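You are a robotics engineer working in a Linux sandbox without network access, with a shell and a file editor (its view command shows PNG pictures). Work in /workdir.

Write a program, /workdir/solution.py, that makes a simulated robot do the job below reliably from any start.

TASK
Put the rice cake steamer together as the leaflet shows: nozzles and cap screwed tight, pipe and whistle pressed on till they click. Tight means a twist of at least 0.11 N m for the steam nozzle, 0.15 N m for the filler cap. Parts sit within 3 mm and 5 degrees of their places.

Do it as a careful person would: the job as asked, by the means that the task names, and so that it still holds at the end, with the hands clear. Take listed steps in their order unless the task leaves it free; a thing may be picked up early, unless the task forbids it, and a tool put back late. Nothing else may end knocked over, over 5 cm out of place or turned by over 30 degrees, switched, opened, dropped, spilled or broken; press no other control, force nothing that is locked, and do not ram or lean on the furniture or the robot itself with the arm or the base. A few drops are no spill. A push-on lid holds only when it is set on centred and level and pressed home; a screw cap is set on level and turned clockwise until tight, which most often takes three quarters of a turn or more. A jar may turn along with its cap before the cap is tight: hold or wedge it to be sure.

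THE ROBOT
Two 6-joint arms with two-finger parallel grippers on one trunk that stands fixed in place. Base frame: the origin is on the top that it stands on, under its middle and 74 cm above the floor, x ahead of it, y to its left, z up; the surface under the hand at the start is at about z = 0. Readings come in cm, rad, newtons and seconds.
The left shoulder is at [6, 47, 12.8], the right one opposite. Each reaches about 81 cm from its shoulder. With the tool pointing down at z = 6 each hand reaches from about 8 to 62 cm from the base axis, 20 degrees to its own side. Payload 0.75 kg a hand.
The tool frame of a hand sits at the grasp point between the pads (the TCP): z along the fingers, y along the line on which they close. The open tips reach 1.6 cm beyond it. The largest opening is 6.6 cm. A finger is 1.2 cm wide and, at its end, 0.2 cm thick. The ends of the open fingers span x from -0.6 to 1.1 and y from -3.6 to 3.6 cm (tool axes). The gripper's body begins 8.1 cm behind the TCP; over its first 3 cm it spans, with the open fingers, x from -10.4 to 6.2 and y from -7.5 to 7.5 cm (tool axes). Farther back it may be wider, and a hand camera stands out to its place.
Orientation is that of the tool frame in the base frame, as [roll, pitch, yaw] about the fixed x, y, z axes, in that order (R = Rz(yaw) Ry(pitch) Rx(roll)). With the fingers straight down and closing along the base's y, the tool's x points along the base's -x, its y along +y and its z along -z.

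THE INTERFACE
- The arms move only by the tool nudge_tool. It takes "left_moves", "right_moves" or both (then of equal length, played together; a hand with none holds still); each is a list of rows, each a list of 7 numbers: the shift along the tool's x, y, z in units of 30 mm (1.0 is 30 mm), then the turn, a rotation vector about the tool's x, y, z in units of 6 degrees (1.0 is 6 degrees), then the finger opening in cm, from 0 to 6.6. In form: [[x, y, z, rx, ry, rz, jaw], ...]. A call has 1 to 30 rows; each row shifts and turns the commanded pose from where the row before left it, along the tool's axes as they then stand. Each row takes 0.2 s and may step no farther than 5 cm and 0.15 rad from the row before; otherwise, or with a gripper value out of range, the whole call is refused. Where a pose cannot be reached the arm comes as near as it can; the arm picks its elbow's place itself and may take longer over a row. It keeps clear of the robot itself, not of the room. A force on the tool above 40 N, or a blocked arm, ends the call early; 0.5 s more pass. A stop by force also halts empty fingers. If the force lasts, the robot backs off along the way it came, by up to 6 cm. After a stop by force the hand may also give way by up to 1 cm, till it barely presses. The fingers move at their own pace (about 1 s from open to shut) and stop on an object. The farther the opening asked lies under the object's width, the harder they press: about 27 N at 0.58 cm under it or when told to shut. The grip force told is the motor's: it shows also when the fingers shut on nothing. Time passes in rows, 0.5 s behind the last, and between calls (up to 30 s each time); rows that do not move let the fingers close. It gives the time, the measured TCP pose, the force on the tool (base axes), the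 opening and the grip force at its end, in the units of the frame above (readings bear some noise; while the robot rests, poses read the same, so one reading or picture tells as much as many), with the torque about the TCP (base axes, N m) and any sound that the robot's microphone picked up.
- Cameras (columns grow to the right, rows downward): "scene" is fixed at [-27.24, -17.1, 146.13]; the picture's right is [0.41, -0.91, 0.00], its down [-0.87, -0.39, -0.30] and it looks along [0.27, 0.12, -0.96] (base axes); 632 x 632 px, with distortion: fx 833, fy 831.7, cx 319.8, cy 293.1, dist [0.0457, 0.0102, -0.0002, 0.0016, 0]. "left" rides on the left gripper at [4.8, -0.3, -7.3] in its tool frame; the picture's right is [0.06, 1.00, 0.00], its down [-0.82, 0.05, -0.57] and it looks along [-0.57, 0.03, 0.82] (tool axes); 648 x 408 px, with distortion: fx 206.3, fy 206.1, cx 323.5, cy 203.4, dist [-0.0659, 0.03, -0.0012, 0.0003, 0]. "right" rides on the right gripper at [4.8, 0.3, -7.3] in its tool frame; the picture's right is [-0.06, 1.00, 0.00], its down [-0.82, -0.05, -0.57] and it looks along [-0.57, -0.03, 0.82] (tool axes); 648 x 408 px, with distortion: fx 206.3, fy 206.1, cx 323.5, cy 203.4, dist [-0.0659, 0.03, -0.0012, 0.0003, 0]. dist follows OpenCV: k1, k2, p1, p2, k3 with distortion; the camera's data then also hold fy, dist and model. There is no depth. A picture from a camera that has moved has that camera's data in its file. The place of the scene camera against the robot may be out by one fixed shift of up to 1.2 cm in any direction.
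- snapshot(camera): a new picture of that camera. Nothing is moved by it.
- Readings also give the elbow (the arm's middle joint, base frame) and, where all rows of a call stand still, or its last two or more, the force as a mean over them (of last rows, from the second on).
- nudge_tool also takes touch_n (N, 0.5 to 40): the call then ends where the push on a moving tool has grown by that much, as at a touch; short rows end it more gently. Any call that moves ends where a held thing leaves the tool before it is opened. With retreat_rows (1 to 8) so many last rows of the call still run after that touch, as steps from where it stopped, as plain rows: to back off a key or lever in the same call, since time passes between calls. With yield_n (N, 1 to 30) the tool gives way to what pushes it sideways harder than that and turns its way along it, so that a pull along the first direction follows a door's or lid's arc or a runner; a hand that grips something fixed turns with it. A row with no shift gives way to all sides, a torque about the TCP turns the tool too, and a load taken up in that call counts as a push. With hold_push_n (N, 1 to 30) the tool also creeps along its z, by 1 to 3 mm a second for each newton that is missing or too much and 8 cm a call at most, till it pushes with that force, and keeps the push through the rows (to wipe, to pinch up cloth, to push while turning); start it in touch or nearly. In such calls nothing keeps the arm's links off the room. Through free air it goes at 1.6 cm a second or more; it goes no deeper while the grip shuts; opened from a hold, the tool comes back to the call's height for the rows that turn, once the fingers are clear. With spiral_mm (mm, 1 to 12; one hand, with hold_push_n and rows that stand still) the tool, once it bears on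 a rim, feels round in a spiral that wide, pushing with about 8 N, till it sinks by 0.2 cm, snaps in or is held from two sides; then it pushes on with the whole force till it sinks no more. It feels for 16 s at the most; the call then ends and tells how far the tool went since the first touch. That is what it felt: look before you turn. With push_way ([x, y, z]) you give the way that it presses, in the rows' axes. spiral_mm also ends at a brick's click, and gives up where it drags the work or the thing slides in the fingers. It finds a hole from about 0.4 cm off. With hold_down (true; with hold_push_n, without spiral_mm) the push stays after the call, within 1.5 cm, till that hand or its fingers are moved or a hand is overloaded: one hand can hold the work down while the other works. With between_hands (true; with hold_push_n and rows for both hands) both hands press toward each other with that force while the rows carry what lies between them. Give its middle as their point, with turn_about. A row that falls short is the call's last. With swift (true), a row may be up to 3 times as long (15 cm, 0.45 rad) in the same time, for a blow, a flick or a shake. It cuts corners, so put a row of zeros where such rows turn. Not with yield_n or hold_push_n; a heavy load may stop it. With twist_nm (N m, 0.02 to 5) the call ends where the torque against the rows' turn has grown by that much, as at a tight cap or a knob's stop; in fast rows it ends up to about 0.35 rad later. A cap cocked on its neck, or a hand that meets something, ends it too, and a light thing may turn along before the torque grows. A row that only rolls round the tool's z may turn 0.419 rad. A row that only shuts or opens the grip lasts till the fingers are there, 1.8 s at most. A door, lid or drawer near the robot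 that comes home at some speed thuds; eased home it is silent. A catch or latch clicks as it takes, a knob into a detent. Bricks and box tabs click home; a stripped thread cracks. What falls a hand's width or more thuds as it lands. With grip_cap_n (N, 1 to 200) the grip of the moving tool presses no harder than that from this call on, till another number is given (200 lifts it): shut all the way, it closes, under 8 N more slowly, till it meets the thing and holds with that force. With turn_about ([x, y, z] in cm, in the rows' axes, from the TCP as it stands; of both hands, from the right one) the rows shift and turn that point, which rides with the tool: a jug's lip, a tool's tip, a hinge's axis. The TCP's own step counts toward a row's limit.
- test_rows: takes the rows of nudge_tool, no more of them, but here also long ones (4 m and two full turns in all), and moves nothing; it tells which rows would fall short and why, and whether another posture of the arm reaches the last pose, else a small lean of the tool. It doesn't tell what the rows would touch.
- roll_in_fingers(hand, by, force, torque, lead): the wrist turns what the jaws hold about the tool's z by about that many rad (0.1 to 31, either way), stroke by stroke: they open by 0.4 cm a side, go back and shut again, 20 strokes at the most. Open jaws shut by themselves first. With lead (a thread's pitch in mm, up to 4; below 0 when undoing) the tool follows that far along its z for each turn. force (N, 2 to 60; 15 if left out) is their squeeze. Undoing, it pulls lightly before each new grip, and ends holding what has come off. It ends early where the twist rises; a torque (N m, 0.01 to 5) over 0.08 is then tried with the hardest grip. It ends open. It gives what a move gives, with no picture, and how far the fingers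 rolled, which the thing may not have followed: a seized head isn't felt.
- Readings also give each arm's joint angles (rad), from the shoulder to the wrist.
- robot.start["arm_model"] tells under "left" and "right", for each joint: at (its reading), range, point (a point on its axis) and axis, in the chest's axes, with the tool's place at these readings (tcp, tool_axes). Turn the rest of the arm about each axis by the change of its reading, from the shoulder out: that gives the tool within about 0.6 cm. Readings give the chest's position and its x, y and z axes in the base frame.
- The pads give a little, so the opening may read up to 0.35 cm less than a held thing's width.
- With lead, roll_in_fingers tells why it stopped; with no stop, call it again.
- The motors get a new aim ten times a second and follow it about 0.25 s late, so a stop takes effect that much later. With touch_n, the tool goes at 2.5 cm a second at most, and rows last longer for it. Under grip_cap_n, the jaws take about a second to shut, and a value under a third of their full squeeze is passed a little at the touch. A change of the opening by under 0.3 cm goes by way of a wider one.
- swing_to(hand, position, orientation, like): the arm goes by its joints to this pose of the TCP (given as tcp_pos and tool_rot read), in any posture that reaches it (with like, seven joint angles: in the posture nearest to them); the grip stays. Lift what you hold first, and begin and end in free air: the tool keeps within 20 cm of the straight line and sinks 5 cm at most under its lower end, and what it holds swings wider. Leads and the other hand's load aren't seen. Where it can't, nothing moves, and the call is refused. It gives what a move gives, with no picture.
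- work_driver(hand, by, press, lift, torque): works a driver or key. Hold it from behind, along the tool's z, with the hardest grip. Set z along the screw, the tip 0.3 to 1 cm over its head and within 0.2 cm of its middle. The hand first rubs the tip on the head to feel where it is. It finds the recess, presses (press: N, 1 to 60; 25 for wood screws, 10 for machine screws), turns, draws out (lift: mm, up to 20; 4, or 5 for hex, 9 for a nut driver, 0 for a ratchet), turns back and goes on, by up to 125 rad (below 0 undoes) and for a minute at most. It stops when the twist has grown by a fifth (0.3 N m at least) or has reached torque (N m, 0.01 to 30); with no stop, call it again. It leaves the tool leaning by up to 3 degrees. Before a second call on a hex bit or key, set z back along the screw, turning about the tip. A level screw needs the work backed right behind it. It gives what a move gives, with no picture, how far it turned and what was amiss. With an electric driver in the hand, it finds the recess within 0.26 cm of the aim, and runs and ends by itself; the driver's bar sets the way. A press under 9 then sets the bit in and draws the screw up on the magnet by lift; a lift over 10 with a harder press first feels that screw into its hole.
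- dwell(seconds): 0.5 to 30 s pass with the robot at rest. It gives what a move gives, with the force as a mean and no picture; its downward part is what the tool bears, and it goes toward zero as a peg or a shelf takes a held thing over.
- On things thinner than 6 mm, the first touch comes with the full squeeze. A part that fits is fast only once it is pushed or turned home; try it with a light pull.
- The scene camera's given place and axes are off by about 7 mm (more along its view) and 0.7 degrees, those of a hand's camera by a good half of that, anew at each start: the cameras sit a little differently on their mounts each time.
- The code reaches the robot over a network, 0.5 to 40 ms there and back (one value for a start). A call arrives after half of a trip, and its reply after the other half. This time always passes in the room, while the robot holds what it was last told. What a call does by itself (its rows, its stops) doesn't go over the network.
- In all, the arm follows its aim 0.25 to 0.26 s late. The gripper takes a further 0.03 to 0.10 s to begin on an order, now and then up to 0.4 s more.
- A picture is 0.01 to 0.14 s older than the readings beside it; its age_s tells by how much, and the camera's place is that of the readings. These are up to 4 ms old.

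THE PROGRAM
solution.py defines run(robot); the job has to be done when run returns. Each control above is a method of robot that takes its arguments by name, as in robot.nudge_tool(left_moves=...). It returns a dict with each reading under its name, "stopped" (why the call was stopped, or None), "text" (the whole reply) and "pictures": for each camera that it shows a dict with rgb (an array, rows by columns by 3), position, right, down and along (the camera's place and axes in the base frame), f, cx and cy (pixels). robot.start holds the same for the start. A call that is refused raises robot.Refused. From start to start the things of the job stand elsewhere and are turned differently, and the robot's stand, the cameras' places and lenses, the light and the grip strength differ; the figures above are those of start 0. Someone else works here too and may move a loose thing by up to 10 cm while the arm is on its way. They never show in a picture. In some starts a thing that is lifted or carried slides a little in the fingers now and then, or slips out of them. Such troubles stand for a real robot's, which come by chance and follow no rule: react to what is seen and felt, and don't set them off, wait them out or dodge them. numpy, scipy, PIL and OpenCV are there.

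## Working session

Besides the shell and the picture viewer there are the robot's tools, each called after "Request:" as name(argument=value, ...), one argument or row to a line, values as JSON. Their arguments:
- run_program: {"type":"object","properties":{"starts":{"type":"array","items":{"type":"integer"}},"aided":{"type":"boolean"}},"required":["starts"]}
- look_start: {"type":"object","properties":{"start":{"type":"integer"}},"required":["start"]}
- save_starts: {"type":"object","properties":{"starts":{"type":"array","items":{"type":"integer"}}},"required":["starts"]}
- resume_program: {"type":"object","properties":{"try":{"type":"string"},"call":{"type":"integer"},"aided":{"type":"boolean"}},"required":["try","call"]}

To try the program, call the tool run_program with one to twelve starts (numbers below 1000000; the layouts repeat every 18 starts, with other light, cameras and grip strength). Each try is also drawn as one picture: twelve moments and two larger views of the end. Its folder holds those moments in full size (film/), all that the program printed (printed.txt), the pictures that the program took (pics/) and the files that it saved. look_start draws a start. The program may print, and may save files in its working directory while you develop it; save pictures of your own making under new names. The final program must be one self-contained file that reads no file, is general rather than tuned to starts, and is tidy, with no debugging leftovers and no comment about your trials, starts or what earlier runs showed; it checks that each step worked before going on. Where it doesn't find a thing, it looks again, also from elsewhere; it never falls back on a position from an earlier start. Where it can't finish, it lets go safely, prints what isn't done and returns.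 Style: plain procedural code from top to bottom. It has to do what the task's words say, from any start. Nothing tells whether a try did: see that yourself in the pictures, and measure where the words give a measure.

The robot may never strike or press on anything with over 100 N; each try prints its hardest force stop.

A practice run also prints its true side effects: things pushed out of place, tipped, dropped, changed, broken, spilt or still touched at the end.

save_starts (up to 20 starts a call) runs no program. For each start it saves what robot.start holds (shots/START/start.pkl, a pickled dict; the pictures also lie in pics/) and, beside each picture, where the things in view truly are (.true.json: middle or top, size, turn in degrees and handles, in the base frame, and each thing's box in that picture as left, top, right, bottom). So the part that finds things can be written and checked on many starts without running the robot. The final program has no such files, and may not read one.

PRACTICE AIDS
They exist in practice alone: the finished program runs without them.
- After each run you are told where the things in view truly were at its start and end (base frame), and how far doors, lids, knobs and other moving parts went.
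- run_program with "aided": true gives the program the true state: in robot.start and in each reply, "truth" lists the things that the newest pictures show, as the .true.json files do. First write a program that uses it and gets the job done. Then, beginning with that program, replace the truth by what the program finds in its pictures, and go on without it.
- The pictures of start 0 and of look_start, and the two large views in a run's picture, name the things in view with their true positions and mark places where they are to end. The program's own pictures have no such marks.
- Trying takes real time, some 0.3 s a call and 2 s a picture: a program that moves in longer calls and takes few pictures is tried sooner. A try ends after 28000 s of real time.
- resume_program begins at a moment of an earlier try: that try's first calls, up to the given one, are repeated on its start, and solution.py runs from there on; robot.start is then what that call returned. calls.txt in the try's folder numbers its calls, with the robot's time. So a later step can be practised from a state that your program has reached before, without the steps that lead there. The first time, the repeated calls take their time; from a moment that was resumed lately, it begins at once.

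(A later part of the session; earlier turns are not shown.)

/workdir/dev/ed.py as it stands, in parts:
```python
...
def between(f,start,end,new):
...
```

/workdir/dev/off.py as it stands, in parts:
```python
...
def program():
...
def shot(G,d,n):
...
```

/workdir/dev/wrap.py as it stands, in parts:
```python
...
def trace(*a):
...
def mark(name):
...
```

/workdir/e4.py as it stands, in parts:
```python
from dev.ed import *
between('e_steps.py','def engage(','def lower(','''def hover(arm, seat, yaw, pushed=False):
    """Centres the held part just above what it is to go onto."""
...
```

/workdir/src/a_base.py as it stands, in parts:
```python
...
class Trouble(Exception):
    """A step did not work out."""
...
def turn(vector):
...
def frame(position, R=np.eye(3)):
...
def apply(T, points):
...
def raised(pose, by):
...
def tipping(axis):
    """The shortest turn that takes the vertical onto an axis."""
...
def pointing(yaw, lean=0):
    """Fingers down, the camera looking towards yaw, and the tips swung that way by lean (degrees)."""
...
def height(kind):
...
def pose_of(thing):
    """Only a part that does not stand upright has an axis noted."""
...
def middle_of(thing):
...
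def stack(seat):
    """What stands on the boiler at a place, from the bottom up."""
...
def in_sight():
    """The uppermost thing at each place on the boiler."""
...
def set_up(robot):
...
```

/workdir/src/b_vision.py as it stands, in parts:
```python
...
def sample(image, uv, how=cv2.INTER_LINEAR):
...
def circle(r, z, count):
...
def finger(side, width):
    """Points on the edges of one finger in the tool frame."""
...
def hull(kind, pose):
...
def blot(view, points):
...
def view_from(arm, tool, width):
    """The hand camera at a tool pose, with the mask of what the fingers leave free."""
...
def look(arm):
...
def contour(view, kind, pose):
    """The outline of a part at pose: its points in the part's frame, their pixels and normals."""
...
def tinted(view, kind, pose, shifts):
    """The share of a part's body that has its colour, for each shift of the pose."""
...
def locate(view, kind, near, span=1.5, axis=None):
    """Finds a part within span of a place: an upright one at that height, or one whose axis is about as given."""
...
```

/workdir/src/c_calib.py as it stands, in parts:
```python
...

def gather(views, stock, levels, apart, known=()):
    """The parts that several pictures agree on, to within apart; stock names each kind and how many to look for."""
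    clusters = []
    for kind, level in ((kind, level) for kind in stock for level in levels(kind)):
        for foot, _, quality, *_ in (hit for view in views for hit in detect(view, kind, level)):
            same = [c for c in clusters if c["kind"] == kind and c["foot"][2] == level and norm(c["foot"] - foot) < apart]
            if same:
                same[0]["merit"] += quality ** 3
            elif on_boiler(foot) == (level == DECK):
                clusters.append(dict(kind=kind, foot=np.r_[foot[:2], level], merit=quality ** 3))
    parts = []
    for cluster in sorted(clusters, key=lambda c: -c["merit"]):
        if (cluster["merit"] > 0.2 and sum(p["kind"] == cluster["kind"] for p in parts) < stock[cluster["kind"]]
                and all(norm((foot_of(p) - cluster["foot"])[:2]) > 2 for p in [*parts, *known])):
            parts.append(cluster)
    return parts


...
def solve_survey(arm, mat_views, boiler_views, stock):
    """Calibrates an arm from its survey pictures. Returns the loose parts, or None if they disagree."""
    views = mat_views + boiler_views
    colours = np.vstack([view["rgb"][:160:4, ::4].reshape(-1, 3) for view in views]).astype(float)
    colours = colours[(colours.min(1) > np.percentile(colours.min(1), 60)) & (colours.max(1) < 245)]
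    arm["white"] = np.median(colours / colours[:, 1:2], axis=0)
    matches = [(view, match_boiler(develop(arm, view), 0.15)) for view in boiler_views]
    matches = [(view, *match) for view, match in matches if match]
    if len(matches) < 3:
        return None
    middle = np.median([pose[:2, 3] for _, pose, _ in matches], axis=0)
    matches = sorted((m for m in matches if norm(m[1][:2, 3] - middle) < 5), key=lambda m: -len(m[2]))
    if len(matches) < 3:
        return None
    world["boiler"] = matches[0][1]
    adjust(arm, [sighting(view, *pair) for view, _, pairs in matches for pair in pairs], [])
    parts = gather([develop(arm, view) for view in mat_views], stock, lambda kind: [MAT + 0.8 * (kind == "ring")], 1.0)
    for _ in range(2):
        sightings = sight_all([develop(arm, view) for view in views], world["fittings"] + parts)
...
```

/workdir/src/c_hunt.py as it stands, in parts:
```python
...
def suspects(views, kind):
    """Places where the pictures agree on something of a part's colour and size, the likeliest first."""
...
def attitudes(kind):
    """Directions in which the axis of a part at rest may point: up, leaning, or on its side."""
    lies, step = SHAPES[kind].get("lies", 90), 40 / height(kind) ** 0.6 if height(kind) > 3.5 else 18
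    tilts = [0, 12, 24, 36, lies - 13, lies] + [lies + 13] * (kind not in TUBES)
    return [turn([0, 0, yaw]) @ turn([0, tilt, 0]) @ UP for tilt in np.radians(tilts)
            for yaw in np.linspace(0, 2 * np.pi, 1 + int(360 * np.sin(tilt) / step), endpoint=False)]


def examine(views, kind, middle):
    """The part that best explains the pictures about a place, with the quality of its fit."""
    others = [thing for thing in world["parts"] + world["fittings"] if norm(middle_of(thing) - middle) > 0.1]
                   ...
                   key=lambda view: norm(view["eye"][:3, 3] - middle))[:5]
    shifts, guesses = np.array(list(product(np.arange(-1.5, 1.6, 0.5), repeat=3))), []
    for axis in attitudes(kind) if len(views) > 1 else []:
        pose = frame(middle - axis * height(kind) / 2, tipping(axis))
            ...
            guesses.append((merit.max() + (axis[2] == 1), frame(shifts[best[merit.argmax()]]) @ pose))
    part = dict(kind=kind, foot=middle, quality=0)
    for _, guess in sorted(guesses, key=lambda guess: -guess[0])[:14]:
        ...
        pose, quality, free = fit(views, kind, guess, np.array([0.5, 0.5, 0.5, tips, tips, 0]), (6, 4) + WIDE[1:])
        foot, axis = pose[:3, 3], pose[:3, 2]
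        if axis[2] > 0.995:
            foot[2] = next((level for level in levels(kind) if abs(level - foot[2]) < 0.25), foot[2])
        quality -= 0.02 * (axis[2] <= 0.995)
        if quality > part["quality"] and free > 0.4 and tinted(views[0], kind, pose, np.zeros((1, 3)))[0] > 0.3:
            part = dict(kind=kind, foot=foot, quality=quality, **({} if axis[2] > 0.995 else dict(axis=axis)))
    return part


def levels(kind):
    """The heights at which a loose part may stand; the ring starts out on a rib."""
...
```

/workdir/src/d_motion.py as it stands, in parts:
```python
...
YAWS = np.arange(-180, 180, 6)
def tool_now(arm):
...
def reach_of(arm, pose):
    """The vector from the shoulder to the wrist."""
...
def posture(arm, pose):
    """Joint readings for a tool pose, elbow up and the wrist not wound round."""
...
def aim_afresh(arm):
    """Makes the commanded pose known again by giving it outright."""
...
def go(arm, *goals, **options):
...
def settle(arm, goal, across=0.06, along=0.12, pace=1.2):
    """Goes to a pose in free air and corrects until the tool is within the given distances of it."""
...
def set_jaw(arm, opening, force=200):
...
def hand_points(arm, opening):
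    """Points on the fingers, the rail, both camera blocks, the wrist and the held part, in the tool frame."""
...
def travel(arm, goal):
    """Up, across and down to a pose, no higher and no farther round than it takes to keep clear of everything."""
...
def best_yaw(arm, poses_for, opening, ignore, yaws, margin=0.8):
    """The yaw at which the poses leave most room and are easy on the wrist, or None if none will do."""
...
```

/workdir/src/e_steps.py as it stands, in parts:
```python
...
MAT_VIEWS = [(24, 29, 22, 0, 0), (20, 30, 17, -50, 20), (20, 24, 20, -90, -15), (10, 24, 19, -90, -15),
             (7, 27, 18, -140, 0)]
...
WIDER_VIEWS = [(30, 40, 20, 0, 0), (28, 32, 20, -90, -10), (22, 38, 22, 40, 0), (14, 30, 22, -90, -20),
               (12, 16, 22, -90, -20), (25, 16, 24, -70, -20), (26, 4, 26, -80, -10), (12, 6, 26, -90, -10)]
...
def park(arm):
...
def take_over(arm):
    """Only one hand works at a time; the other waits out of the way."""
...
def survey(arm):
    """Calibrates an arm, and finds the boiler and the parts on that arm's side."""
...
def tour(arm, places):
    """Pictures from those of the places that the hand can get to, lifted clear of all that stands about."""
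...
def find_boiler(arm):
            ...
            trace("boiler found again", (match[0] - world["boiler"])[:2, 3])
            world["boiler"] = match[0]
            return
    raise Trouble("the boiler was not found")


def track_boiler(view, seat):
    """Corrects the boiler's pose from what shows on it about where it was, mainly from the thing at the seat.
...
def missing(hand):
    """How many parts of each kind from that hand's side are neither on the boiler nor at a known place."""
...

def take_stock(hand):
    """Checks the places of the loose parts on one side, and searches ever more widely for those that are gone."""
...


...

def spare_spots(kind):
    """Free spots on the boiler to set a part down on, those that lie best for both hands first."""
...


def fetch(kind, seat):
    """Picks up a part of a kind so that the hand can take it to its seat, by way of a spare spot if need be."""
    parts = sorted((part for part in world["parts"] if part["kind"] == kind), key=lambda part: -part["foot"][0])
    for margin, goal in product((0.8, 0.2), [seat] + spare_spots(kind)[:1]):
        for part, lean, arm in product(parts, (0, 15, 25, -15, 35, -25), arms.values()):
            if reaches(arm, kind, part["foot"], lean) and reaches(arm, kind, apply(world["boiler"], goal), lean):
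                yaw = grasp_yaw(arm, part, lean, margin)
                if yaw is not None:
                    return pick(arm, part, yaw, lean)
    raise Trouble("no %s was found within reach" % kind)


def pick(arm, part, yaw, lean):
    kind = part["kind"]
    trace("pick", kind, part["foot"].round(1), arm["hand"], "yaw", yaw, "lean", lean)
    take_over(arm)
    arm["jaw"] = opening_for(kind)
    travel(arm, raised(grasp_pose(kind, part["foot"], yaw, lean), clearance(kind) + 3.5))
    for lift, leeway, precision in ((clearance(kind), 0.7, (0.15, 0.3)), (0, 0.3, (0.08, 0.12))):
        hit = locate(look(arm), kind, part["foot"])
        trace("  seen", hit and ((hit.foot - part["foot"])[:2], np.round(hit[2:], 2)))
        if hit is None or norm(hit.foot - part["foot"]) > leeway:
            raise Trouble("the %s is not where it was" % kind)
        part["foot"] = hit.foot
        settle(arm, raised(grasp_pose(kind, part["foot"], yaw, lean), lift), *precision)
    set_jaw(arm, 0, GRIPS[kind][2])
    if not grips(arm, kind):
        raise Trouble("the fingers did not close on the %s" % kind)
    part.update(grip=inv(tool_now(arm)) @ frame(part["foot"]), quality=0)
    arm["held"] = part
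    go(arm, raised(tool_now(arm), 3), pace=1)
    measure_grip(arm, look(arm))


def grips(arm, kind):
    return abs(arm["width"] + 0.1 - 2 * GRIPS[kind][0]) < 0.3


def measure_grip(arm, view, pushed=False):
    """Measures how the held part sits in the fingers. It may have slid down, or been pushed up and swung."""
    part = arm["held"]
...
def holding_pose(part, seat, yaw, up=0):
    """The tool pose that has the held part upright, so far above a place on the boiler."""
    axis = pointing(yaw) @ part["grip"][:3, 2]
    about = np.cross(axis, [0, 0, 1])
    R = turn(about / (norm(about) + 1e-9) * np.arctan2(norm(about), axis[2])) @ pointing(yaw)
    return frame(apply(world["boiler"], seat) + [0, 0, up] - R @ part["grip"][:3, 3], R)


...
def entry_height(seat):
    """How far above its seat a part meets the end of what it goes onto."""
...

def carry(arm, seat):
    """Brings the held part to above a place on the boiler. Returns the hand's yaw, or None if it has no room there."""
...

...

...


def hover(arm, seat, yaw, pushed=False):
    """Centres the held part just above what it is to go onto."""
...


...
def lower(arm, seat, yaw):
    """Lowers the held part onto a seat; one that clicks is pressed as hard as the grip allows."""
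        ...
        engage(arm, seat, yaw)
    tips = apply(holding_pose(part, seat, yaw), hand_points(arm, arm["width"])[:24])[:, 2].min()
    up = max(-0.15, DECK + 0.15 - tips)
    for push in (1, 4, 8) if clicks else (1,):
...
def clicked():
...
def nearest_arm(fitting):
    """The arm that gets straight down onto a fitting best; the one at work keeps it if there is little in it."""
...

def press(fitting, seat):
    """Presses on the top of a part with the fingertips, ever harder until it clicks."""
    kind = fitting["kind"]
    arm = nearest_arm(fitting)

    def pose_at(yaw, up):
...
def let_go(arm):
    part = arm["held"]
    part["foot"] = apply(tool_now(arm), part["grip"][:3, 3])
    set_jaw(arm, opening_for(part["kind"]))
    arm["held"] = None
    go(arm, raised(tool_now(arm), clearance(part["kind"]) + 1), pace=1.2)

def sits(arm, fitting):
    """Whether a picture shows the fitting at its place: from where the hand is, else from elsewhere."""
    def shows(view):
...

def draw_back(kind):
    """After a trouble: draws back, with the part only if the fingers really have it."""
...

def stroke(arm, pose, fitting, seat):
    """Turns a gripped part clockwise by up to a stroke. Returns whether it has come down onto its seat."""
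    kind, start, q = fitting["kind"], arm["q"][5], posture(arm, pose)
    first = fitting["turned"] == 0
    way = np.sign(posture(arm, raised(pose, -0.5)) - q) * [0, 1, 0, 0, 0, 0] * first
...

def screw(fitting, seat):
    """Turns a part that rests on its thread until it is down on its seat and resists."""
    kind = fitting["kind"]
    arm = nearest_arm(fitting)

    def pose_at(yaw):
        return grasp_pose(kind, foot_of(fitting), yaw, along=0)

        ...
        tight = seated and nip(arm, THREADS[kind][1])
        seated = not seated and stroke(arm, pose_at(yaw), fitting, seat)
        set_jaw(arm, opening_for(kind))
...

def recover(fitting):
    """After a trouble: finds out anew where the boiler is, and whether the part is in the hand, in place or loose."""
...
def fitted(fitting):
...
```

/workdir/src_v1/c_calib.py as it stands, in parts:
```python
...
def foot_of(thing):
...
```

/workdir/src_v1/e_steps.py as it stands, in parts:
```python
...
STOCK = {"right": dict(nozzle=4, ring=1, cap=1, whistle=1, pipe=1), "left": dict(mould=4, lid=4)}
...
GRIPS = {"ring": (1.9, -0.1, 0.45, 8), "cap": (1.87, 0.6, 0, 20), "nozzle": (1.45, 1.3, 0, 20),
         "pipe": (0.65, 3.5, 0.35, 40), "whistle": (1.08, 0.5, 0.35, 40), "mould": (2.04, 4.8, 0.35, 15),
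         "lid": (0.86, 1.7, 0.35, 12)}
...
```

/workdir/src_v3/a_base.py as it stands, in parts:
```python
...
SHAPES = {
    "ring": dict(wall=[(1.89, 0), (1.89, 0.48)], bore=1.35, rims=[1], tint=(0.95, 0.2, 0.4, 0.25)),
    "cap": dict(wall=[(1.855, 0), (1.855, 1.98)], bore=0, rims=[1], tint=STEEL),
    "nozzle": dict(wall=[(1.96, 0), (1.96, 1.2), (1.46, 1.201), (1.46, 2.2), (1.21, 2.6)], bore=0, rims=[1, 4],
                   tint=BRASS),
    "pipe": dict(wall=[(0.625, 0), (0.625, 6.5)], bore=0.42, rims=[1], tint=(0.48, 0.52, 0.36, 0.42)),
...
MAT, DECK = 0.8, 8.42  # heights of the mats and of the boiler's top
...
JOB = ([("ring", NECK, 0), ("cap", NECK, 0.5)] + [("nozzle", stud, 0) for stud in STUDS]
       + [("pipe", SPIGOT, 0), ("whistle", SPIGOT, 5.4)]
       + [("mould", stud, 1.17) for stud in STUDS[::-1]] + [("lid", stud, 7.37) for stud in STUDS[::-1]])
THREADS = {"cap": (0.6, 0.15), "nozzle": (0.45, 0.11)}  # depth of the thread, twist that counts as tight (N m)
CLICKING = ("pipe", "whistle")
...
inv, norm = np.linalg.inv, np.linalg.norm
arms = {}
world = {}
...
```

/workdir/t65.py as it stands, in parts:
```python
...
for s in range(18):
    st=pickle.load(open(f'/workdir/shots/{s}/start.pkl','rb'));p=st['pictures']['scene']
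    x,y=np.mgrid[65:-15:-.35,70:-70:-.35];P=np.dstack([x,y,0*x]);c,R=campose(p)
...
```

```bash
cd /workdir && python3 - <<'EOF'
from dev.ed import *
sub('c_hunt.py',
('''        foot, axis = pose[:3, 3], pose[:3, 2]
        if axis[2] > 0.995:
            foot[2] = next((level for level in levels(kind) if abs(level - foot[2]) < 0.25), foot[2])
        quality -= 0.02 * (axis[2] <= 0.995)
        if quality > part["quality"] and free > 0.4 and tinted(views[0], kind, pose, np.zeros((1, 3)))[0] > 0.3:
            part = dict(kind=kind, foot=foot, quality=quality, **({} if axis[2] > 0.995 else dict(axis=axis)))
    return part
''','''        foot, axis = pose[:3, 3], pose[:3, 2]
        upright, at_rest = axis[2] > 0.995, np.max(axes @ axis) > np.cos(np.radians(12))
        merit = (quality - 0.02 * (not upright)) * (free > 0.4) * at_rest
        if merit > part["merit"] and tinted(views[0], kind, pose, np.zeros((1, 3)))[0] > 0.3:
            part = dict(kind=kind, foot=foot, axis=axis, merit=merit)
            if upright:
                del part["axis"]
                foot[2] = next((level for level in levels(kind) if abs(level - foot[2]) < 0.25), foot[2])
    return part
'''),
('part = dict(kind=kind, foot=middle, quality=0)','part = dict(kind=kind, foot=middle, merit=0)'),
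('''    shifts, guesses = np.array(list(product(np.arange(-1.5, 1.6, 0.5), repeat=3))), []
    for axis in attitudes(kind) if''','''    axes, shifts, guesses = attitudes(kind), np.array(list(product(np.arange(-1.5, 1.6, 0.5), repeat=3))), []
    for axis in axes if'''),
('''    lies, step = SHAPES[kind].get("lies", 90), 40 / height(kind) ** 0.6 if height(kind) > 3.5 else 18
''','''    lies, step = SHAPES[kind].get("lies", 90), 12 if height(kind) > 4 else 18
'''),
('''    return [turn([0, 0, yaw]) @ turn([0, tilt, 0]) @ UP for tilt in np.radians(tilts)
            for yaw in np.linspace(0, 2 * np.pi, 1 + int(360 * np.sin(tilt) / step), endpoint=False)]''',
'''    return np.array([turn([0, 0, yaw]) @ turn([0, tilt, 0]) @ UP for tilt in np.radians(tilts)
                     for yaw in np.linspace(0, 2 * np.pi, 1 + int(360 * np.sin(tilt) / step), endpoint=False)])'''),
('with the quality of its fit','with the merit of its fit'))
sub('c_calib.py',('def gather(views, stock, levels, apart, known=()):','def gather(views, stock, heights, apart, known=()):'),('for level in levels(kind)):','for level in heights(kind)):'),
('lambda kind: [MAT + 0.8 * (kind == "ring")], 1.0)','lambda kind: [MAT * (1 + (kind == "ring"))], 1.0)'))

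between('e_steps.py','def take_stock(hand)','def spare_spots','''def close_ups(arm, thing):
    """Pictures of a thing from several sides."""
    x, y, z = middle_of(thing) * [1, arm["side"], 1] + [0, 2, height(thing["kind"]) / 2 + 6]
    return tour(arm, [(x, y, z, yaw, lean) for yaw, lean in ((-90, 20), (-50, 20), (-130, 10), (0, 10))])


def search(views, kind, least):
    """Looks into the places where a part of a kind seems to be, and notes the best find of at least that merit."""
    standing = gather(views, {kind: 2}, levels, 0.5, world["parts"] + world["fittings"])
    finds = []
    for place in [middle_of(part) for part in standing] + list(suspects(views, kind)[:25]):
        finds.append(examine(views, kind, place))
        if finds[-1]["merit"] > 0.62:
            break
    for part in sorted(finds, key=lambda part: -part["merit"])[:2]:
        trace("  suspect", kind, middle_of(part), part.get("axis"), "%.2f" % part["merit"], "of", len(finds))
        if part["merit"] > 0.45 and (part["merit"] <= 0.62 or "axis" in part):
            world["parts"].append(part)
            nearer = list(close_ups(nearest_arm(part), part))
            forget(part)
            part = examine(nearer + views, kind, middle_of(part))
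        if part["merit"] > least:
            trace("found", kind, middle_of(part), part.get("axis"), "%.2f" % part["merit"])
            world["parts"].append(part)
            return True
    return False


def take_stock(hand):
    """Checks the places of the loose parts on one side, and searches ever more widely for those that are gone."""
    arm, other = arms[hand], arms["left" if hand == "right" else "right"]
    views = list(tour(arm, MAT_VIEWS))
    for part in [part for part in world["parts"] if part["kind"] in STOCK[hand]]:
        hits = [hit for hit in (locate(view, part["kind"], part["foot"], 0.6) for view in views) if hit]
        if "axis" not in part and sum(hit.quality ** 3 for hit in hits) > 0.2:
            part["foot"] = max(hits, key=lambda hit: hit.quality).foot
        else:
            forget(part)
    trace("stock: missing", missing(hand))
    for arm, places, least in ((arm, [], 0.55), (arm, WIDER_VIEWS, 0.52), (other, WIDER_VIEWS[4:] + MAT_VIEWS, 0.46)):
        if missing(hand):
            views += tour(arm, places)
        for kind, count in missing(hand).items():
            while count and search(views, kind, least):
                count -= 1


def forget(part):
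    world["parts"] = [other for other in world["parts"] if other is not part]


# ---------------------------------------------------------------- picking up

LEANS, STEEP_LEANS = (0, 15, 25, -15, 35, -25), (-35, 45, -45, 55, -55, 65, -65, 75, -75, 85, -85)


def on_rib(part):
    return part["kind"] == "ring" and "axis" not in part and MAT + 0.4 < part["foot"][2] < DECK - 1


def slanted(part, lean):
    """Whether the hand comes and goes along its fingers rather than straight down and up."""
    return "axis" in part or lean not in LEANS


def grasp_pose(part, yaw, lean=0, back=0, along=0.35):
    """yaw and lean count from the part's axis. along: where that axis crosses the ends of the pads, on the tool's x."""
    r, tip, _ = GRIPS[part["kind"]]
    tip = -0.1 if on_rib(part) else tip + 0.5 * np.sin(np.radians(abs(lean)))
    past = np.sign(lean) * min(0.35, 0.3 * r) * (lean not in LEANS)
    pose = pose_of(part) @ frame(pointing(yaw) @ [-past, 0, -tip], pointing(yaw, lean)) @ frame([-along, 0, -1.55])
    return pose @ frame([0, 0, -back]) if slanted(part, lean) else raised(pose, back)


def opening_for(kind):
    return 2 * GRIPS[kind][0] + 1.2


def clearance(kind):
    """How far the fingers must rise from their grip to be clear of the part."""
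    return height(kind) - GRIPS[kind][1] + 1.5


def reaches(arm, kind, foot, lean):
    """Whether the hand gets a part to a place at that lean without stretching."""
    way = foot - arm["points"][1]
    pose = grasp_pose(dict(kind=kind, foot=foot + [0, 0, 4]), np.degrees(np.arctan2(way[1], way[0])), abs(lean))
    return norm(reach_of(arm, pose)) < 57


def grasp_yaw(arm, part, lean, margin):
    """The best yaw for a grasp that keeps the fingertips off what the part rests on and has not failed before."""
    kind, yaws = part["kind"], YAWS
    if on_rib(part):
        places = np.array([p["foot"][:2] for p in world["parts"] if p["kind"] in STOCK["right"]])
        row = np.linalg.eigh(np.cov(places.T))[1][:, 1]
        yaws = yaws[abs(np.cos(np.radians(yaws)) * row[0] + np.sin(np.radians(yaws)) * row[1]) < 0.72]
    elif "axis" in part:
        tips = np.vstack([finger(side, opening_for(kind)) for side in (-1, 1)])
        lowest = min(apply(pose_of(part), circle(r, z, 24))[:, 2].min() for r, z in SHAPES[kind]["wall"])
        yaws = [yaw for yaw in yaws if apply(grasp_pose(part, yaw, lean), tips)[:, 2].min() > lowest]
    yaws = [yaw for yaw in yaws if all(norm(grasp_pose(part, yaw, lean) - pose) > 0.6 for pose in world["tried"])]
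    return best_yaw(arm, lambda yaw: [grasp_pose(part, yaw, lean, back) for back in (clearance(kind) + 1.5, 0)],
                    opening_for(kind), [part], yaws, margin)


''')
between('e_steps.py','def fetch(kind','def grips(','''def fetch(kind, seat):
    """Picks up a part of a kind so that the hand can take it to its seat, by way of a spare spot if need be."""
    parts = sorted((part for part in world["parts"] if part["kind"] == kind),
                   key=lambda part: (part["foot"][2] < DECK - 1, "axis" not in part, -part["foot"][0]))
    for margin, goal, part in product((0.8, 0.2), [seat] + spare_spots(kind)[:1], parts):
        either_end = kind in TUBES and part.get("axis", UP)[2] < 0.3
        for lean, arm, _ in product(LEANS + STEEP_LEANS * ("axis" in part or margin < 0.5), arms.values(),
                                    range(1 + either_end)):
            if either_end:
                part.update(foot=part["foot"] + height(kind) * part["axis"], axis=-part["axis"])
            if reaches(arm, kind, part["foot"], lean) and reaches(arm, kind, apply(world["boiler"], goal), lean):
                yaw = grasp_yaw(arm, part, lean, margin)
                if yaw is not None:
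                    return pick(arm, part, yaw, lean)
    world["tried"] = []
    raise Trouble("no %s was found within reach" % kind)


def pick(arm, part, yaw, lean):
    kind, askew = part["kind"], "axis" in part
    trace("pick", kind, part["foot"].round(1), part.get("axis"), arm["hand"], "yaw", yaw, "lean", lean)
    take_over(arm)
    world["tried"].append(grasp_pose(part, yaw, lean))
    arm["jaw"] = opening_for(kind)
    travel(arm, grasp_pose(part, yaw, lean, clearance(kind) + 3.5))
    for back, leeway, precision in ((clearance(kind), 0.7, (0.15, 0.3)), (0, 0.3, (0.08, 0.12))):
        hit = locate(look(arm), kind, part["foot"], axis=part.get("axis"))
        trace("  seen", hit and (hit.foot - part["foot"], hit.axis, np.round(hit[2:], 2)))
        if hit is None or norm(hit.foot - part["foot"]) > leeway * (1 + slanted(part, lean)):
            raise Trouble("the %s is not where it was" % kind)
        part.update(dict(foot=hit.foot, axis=hit.axis) if askew else dict(foot=hit.foot))
        settle(arm, grasp_pose(part, yaw, lean, back), *precision)
    set_jaw(arm, 0, GRIPS[kind][2])
    if not grips(arm, kind):
        raise Trouble("the fingers did not close on the %s" % kind)
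    part.update(grip=inv(tool_now(arm)) @ pose_of(part), quality=0)
    arm["held"], world["tried"] = part, []
    if slanted(part, lean):
        go(arm, raised(tool_now(arm), 2), raised(tool_now(arm), 2) @ frame([0, 0, -4]), pace=1)
    else:
        go(arm, raised(tool_now(arm), 3), pace=1)
    measure_grip(arm, look(arm), pushed=askew)


''')
sub('e_steps.py',
('''    axis = pointing(yaw) @ part["grip"][:3, 2]
    about = np.cross(axis, [0, 0, 1])
    R = turn(about / (norm(about) + 1e-9) * np.arctan2(norm(about), axis[2])) @ pointing(yaw)
''','''    R = tipping(pointing(yaw) @ part["grip"][:3, 2]).T @ pointing(yaw)
'''),
('''    tips = apply(holding_pose(part, seat, yaw), hand_points(arm, arm["width"])[:24])[:, 2].min()
''','''    tips = apply(holding_pose(part, seat, yaw), finger(1, arm["width"]))[:, 2].min()
'''),
('''    part["foot"] = apply(tool_now(arm), part["grip"][:3, 3])
''','''    part["foot"] = apply(tool_now(arm), part["grip"][:3, 3])
    part.pop("axis", None)
'''),
('return grasp_pose(kind, foot_of(fitting), yaw, along=0)','return grasp_pose(fitting, yaw, along=0)'))
between('e_steps.py','def carry(arm','def hover(','''def past_held(arm, view):
    blot(view, hull(arm["held"]["kind"], view["tool"] @ arm["held"]["grip"]))
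    return view


def viewing_shift(arm, seat):
    """The shift of the hand from above a seat, in its own axes, that best shows what stands there."""
    above = holding_pose(arm["held"], seat, 0, entry_height(seat) + 3)

    def merit(shift):
        view = past_held(arm, view_from(arm, frame(shift) @ above, arm["width"]))
        free = [sample(view["free"], contour(view, thing["kind"], pose_of(thing))[1]).mean() for thing in stack(seat)[-1:]]
        return min(free + [0.97]) - 0.025 * norm(shift)

    return frame(above[:3, :3].T @ max(product(range(-8, 5), (0, 2, 4), [0]), key=merit))


def carry(arm, seat):
    """Brings the held part to above a place on the boiler. Returns the hand's yaw, or None if it has no room there."""
    part, below, entry = arm["held"], stack(seat), entry_height(seat)
    aside, yaws = viewing_shift(arm, seat), YAWS

    def viewing(yaw):
        return holding_pose(part, seat, yaw, entry + 3) @ aside

    for attempt in range(5):
        yaw = best_yaw(arm, lambda yaw: [holding_pose(part, seat, yaw, entry + 2), viewing(yaw),
                                         holding_pose(part, seat, yaw)], arm["width"] + 1, below, yaws)
        if yaw is None:
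            return None
        travel(arm, viewing(yaw))
        view = look(arm)
        measure_grip(arm, view)
        count, seen, shift = track_boiler(past_held(arm, view), seat)
        if count == 0 and (below or not attempt):
            find_boiler(arm)
        elif count == 0 or shift < 0.5 and (seen or count > 2 or not below or attempt > 1):
            go(arm, holding_pose(part, seat, yaw, entry + 2), pace=1.5)
            return yaw
        if below and not seen and attempt < 2:
            yaws = yaws[abs(yaws - yaw) > 20]
    raise Trouble("the place of the %s is not in sight" % part["kind"])


''')
between('e_steps.py','def sits(arm','def draw_back','''def shows(view, fitting):
    hit = locate(view, fitting["kind"], foot_of(fitting), 1)
    trace("  sits", fitting["kind"], hit and ((hit.foot - foot_of(fitting))[:2], np.round(hit[2:], 2)))
    return bool(hit) and hit.quality > 0.42 and hit.colour > 0.4


def sits(arm, fitting):
    """Whether a picture shows the fitting at its place: from where the hand is, else from elsewhere."""
    return shows(look(arm), fitting) or any(shows(view, fitting) for view in close_ups(arm, fitting))


def put_on(step):
    """Gets a part onto its seat, setting it down for a new grip first if the hand cannot get there as it holds it."""
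    kind = step["part"]
    seat = step["at"] = step["seat"] + [0, 0, THREADS[kind][0] if kind in THREADS else 0]
    for _ in range(2):
        if not arms[world["busy"]]["held"]:
            fetch(kind, seat)
        arm = arms[world["busy"]]
        part = arm["held"]
        for goal in [seat] + spare_spots(kind):
            yaw = carry(arm, goal)
            if yaw is not None:
                break
        else:
            raise Trouble("the hand has no room at the place of the %s" % kind)
        lower(arm, goal, yaw)
        let_go(arm)
        if goal is seat:
            step.update(turned=0, fast=clicked() if kind in CLICKING else kind not in THREADS)
            placed = kind in CLICKING and step["fast"] or sits(arm, step)
            forget(part)
            if placed:
                return world["fittings"].append(step)
            break
        part["foot"][2] = DECK
    raise Trouble("the %s does not show at its place" % kind)


''')
open('/workdir/v/tail.txt','w').write(open('/workdir/src/e_steps.py').read().split('def draw_back')[1])
EOF
python3 - <<'EOF'
import sys;sys.path.insert(0,'/workdir')
from dev.ed import *
sub('e_steps.py',
('''def press(fitting, seat):
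    """Presses on the top of a part with the fingertips, ever harder until it clicks."""
    kind = fitting["kind"]
''','''def press(fitting):
    """Presses on the top of a part with the fingertips, ever harder until it clicks."""
    kind, seat = fitting["kind"], fitting["seat"]
'''),
('''def stroke(arm, pose, fitting, seat):''','def stroke(arm, pose, fitting):'),
('''    kind, start, q = fitting["kind"], arm["q"][5], posture(arm, pose)
''','''    kind, seat, start, q = fitting["kind"], fitting["seat"], arm["q"][5], posture(arm, pose)
'''),
('''def screw(fitting, seat):
    """Turns a part that rests on its thread until it is down on its seat and resists."""
    kind = fitting["kind"]
''','''def screw(fitting):
    """Turns a part that rests on its thread until it is down on its seat and resists."""
    kind, seat = fitting["kind"], fitting["seat"]
'''),
('stroke(arm, pose_at(yaw), fitting, seat)','stroke(arm, pose_at(yaw), fitting)'))
between('e_steps.py','def recover(fitting)',None,'''def fitted(step):
    return any(fitting is step for fitting in world["fittings"])


def undone(steps):
    return [step for step in steps if not (fitted(step) and step["fast"])]


def unfit(step):
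    world["fittings"] = [fitting for fitting in world["fittings"] if fitting is not step]


def inspect(arm):
    """Looks the boiler over. Moulds and lids, which only stand on it, count as lost where they do not show."""
    view = find_boiler(arm)
    for fitting in in_sight():
        while fitting["kind"] in STOCK["left"] and not (shows(view, fitting) or sits(arm, fitting)):
            trace("LOST", fitting["kind"], fitting["at"])
            unfit(fitting)
            fitting = stack(fitting["at"])[-1]


def recover(step):
    """After a trouble: finds out anew where the boiler is, and whether the part is in the hand, in place or loose."""
    kind = step["part"]
    hand, arm = "left" if kind in STOCK["left"] else "right", arms[world["busy"]]
    draw_back(kind)
    if not arm["held"]:
        inspect(arm)
        placed = (fitted(step) or kind in missing(hand)) and sits(arm, step)
        unfit(step)
        world["fittings"] += [step] * placed
        if missing(hand) or not placed:
            take_stock(hand)


def assemble(steps):
    """Does the first step that is not done, over and over, until a last look shows all parts in place."""
    step, troubles, troubled = steps[0], 0, False
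    while troubles < 10:
        try:
            if troubled:
                recover(step)
                troubled = False
            if not undone(steps):
                inspect(arms[world["busy"]])
                if not undone(steps):
                    return
                take_stock("left")
            step = undone(steps)[0]
            mark("s%d" % (len(steps) - len(undone(steps))))
            if not fitted(step):
                put_on(step)
            if not step["fast"]:
                (screw if step["part"] in THREADS else press)(step)
                step["fast"] = True
            troubles = max(troubles - 2, 0)
        except Trouble as trouble:
            print("Trouble:", trouble)
            trace("TROUBLE", trouble)
            troubles, troubled = troubles + 1, True
    raise Trouble("the %s could not be put on" % step["part"])


def withdraw():
    """Sets down what the hand still holds, and takes the hand away."""
    arm = arms[world["busy"]]
    try:
        if arm["held"]:
            draw_back(arm["held"]["kind"])
        for spot in spare_spots(arm["held"]["kind"]) if arm["held"] else []:
            yaw = carry(arm, spot)
            if yaw is not None:
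                lower(arm, spot, yaw)
                let_go(arm)
                break
    except Trouble as trouble:
        print("The part could not be set down properly:", trouble)
    try:
        set_jaw(arm, min(6.6, arm["width"] + 1))
        arm["held"] = None
        park(arm)
    except Trouble as trouble:
        print("The hand could not be withdrawn:", trouble)


def run(robot):
    set_up(robot)
    steps = [dict(part=kind, kind="ringed neck" if kind == "ring" else kind, seat=np.r_[place, DECK + level],
                  at=np.r_[place, DECK + level], turned=0, fast=kind not in (*THREADS, *CLICKING)) for kind, place, level in JOB]
    try:
        for arm in arms.values():
            aim_afresh(arm)
            park(arm)
        for hand in ("left", "right"):
            survey(arms[hand])
        for hand in ("right", "left"):
            if missing(hand):
                take_stock(hand)
        assemble(steps)
    except Trouble as trouble:
        print("Stopped: %s. Not done: %s." % (trouble, ", ".join(step["part"] for step in undone(steps)) or "nothing"))
        trace("GAVE UP", trouble)
    withdraw()
''')
sub('e_steps.py',('''            world["boiler"] = match[0]
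            return
''','''            world["boiler"] = match[0]
            return view
'''))
EOF
cat > t66.py <<'EOF'
# viewing shifts for all kinds and leans
from dev.off import *
G=program();arm,v=shot(G,'033_start30',675);W=G['world'];F=[f for f in W['fittings'] if 'part' not in f]
steps=[dict(part=k,kind='ringed neck' if k=='ring' else k,at=np.r_[p,8.42+l]) for k,p,l in G['JOB']]
for i in (0,1,2,6,7,8,12):
    W['fittings']=F+steps[:i];k=steps[i]['part'];seat=steps[i]['at']+[0,0,G['THREADS'].get(k,[0])[0]];out=[]
    for lean in (-75,-45,-25,0,15,25,35,45,55,75):
        p=dict(kind=k,foot=np.zeros(3));p['grip']=np.linalg.inv(G['grasp_pose'](p,0,lean));arm['held']=p;arm['width']=2*G['GRIPS'][k][0]
        above=G['holding_pose'](p,seat,0,G['entry_height'](seat)+3);S=G['viewing_shift'](arm,seat)
        vw=G['past_held'](arm,G['view_from'](arm,above@S,arm['width']));t=G['stack'](seat)[-1]
        fr=G['sample'](vw['free'],G['contour'](vw,t['kind'],G['pose_of'](t))[1]).mean()
        out.append('%d:(%d,%d)%.2f'%(lean,*np.round(above[:3,:3]@S[:3,3])[:2],fr))
    print(k,*out)
EOF
python3 t66.py
```

```text
ring -75:(-2,0)1.00 -45:(-4,0)1.00 -25:(2,4)1.00 0:(2,2)1.00 15:(2,0)1.00 25:(1,0)1.00 35:(0,0)1.00 45:(0,0)1.00 55:(0,0)1.00 75:(0,0)1.00
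cap -75:(-2,0)1.00 -45:(-4,0)1.00 -25:(3,4)0.99 0:(2,2)0.97 15:(2,0)1.00 25:(1,0)1.00 35:(0,0)1.00 45:(0,0)1.00 55:(0,0)1.00 75:(-2,0)1.00
nozzle -75:(-1,0)1.00 -45:(-2,2)1.00 -25:(4,0)1.00 0:(2,0)1.00 15:(1,0)1.00 25:(0,0)1.00 35:(0,0)1.00 45:(0,0)1.00 55:(0,0)1.00 75:(0,0)1.00
pipe -75:(0,0)1.00 -45:(-1,0)1.00 -25:(2,0)1.00 0:(1,0)1.00 15:(0,0)1.00 25:(0,0)1.00 35:(0,0)1.00 45:(0,0)1.00 55:(-1,0)1.00 75:(-5,0)1.00
whistle -75:(0,0)1.00 -45:(-2,0)1.00 -25:(2,2)1.00 0:(1,0)1.00 15:(0,0)1.00 25:(0,0)1.00 35:(0,0)1.00 45:(-2,0)1.00 55:(-4,0)1.00 75:(-8,0)0.82
mould -75:(-2,2)0.99 -45:(-4,2)1.00 -25:(-8,2)0.93 0:(3,2)1.00 15:(2,2)1.00 25:(0,4)1.00 35:(-1,4)0.97 45:(-2,4)0.71 55:(-5,4)0.62 75:(-7,4)0.27
lid -75:(-4,0)0.64 -45:(-6,0)0.65 -25:(4,4)0.92 0:(3,2)1.00 15:(2,2)0.95 25:(0,4)0.98 35:(-1,4)0.89 45:(0,0)0.69 55:(-1,0)0.70 75:(-1,0)0.62
```

```bash
cd /workdir; ls; wc -l src/*.py; cat build.py; cat dev/wrap.py; cat dev/drop.py; cat dev/x_drops.py
```

```text
build.py
calls.py
dev
e1.py
e2.py
e3.py
e4.py
held.py
mont.py
pics
runs
seg.sh
shapefit.py
shots
solution.py
src
src_v1
src_v2
src_v3
stand.py
start0
sum.py
t1.py
t10.py
t11.py
t12.py
t13.py
t14.py
t15.py
t16.py
t2.py
t20.py
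t21.py
t22.py
t23.py
t3.py
t30.py
t31.py
t32.py
t4.py
t40.py
t41.py
t42.py
t43.py
t44.py
t45.py
t46.py
t47.py
t5.py
t50.py
t51.py
t52.py
t53.py
t54.py
t6.py
t60.py
t61.py
t62.py
t63.py
t64.py
t65.py
t66.py
t7.py
t8.py
t9.py
tr.sh
tt.py
v
  214 src/a_base.py
  219 src/b_vision.py
  111 src/c_calib.py
   84 src/c_hunt.py
  219 src/d_motion.py
  682 src/e_steps.py
 1529 total
# usage: build.py [experiment.py|-] [run_dir state]
import sys,glob,base64,pickle
a=sys.argv[1:]
s=''.join(open(f).read() for f in sorted(glob.glob('/workdir/src/*.py')))
if a and a[0]!='-': s+='\n\n'+open(a[0]).read()
st=None
if len(a)>2:
    b=open(f'/workdir/runs/{a[1]}/state_{a[2]}.pkl','rb').read();st=base64.b64encode(b).decode();print('resume at call',pickle.loads(b)[0])
s+='\n_STATE = %r\n'%st+open('/workdir/dev/wrap.py').read()
compile(s,'s','exec');open('/workdir/solution.py','w').write(s)


# ---- development wrapper ----
import pickle as _pk, time as _tm, base64 as _b64
np.set_printoptions(precision=2, suppress=True, linewidth=200)
_out = open('trace.txt', 'w')
def trace(*a):
    print('%4d' % _W.count, *a, file=_out, flush=True)
def mark(name):
    _pk.dump((_W.count, arms, {k: v for k, v in world.items() if k != 'robot'}), open('state_%s.pkl' % name, 'wb'))
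    trace('== mark', name)
class _Log:
    def __init__(s, robot):
        s._r = robot; s.start = robot.start; s.Refused = robot.Refused; s.log = []; s.count = 0
        s._add('start', {}, robot.start)
    def _add(s, name, kw, r):
        d = {k: v for k, v in r.items() if k != 'pictures'}
        d['pictures'] = {c: {k: v for k, v in p.items() if k != 'rgb'} for c, p in (r.get('pictures') or {}).items()}
        st = _pk.dumps((arms, {k: v for k, v in world.items() if k != 'robot'})) if name == 'snapshot' else None
        s.log.append(dict(call=name, kw=kw, r=d, note={}, n=s.count, state=st, aim={h: (a['aim'].copy()) for h, a in arms.items() if 'aim' in a}))
    def __getattr__(s, name):
        def f(**kw):
            s.count += 1
            r = getattr(s._r, name)(**kw)
            s._add(name, kw, r)
            return r
        return f
_run = globals().get('experiment') or run
def run(robot):
    global _W
    _W = _Log(robot)
    if _STATE:
        _W.count, a, w = _pk.loads(_b64.b64decode(_STATE)); arms.update(a); world.update(w, robot=_W)
    t0 = _tm.time()
    try:
        _run(_W)
        trace('END real %.0f cpu %.0f' % (_tm.time() - t0, _tm.process_time()))
    except Exception:
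        import traceback
        trace('CRASH', traceback.format_exc()[-700:]); print('CRASH')
    finally:
        _pk.dump(_W.log, open('log.pkl', 'wb'))
_rng = np.random.default_rng()
_drop = {}
_call0 = call
def call(control, **arguments):
    "dev only: opens the jaws part of the way through a carry"
    if control == "nudge_tool" and _drop.get("rows") is not None:
        for key in ("left_moves", "right_moves"):
            if key in arguments:
                arm, rows = arms[key[:-6]], arguments[key]
                k = _drop["rows"] = min(_drop["rows"], max(len(rows) - 4, 0))
                arm["jaw"] = min(6.6, arm["width"] + 1.5)
                arguments[key] = [r[:6] + [float(arm["jaw"])] if i >= k else r for i, r in enumerate(rows)]
                trace("DROP", arm["held"]["kind"], "row", k, "of", len(rows))
                _drop["rows"] = None
    return _call0(control, **arguments)
_rng = np.random.default_rng()
_drop = {}
_call0 = call
def call(control, **arguments):
    "dev only: opens the jaws part of the way through a carry"
    if control == "nudge_tool" and _drop.get("rows") is not None:
        for key in ("left_moves", "right_moves"):
            if key in arguments:
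                arm, rows = arms[key[:-6]], arguments[key]
                k = _drop["rows"] = min(_drop["rows"], max(len(rows) - 4, 0))
                arm["jaw"] = min(6.6, arm["width"] + 1.5)
                arguments[key] = [r[:6] + [float(arm["jaw"])] if i >= k else r for i, r in enumerate(rows)]
                trace("DROP", arm["held"]["kind"], "row", k, "of", len(rows))
                _drop["rows"] = None
    return _call0(control, **arguments)
def experiment(robot):
    set_up(robot)
    for arm in arms.values():
        aim_afresh(arm); park(arm)
    for hand in ("left", "right"):
        survey(arms[hand])
    mark("a")
    for kind, place, level in [JOB[k] for k in (2, 0, 1, 3, 6, 7, 8, 12, 9, 13)]:
        seat = np.r_[place, DECK + level]
        try:
            fetch(kind, seat)
            arm = arms[world["busy"]]
            _drop["rows"] = int(_rng.integers(1, 14))
            carry(arm, seat)
        except Trouble as t:
            pass
        _drop["rows"] = None
        arm = arms[world["busy"]]
        if arm["held"]:
            forget(arm["held"]); arm["held"] = None
        try:
            set_jaw(arm, 6)
            move(arm, raised(tool_now(arm), 3))
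        except Trouble as t:
            pass
    mark("b")
    for hand in ("left", "right"):
        try:
            list(tour(arms[hand], MAT_VIEWS + WIDER_VIEWS + [(40, 48, 22, 0, 0), (12, 58, 24, 60, 0)]))
        except Trouble as t:
            trace("tour", t)
    park(arms["right"])
    call("snapshot", camera="scene")
    mark("c")
```

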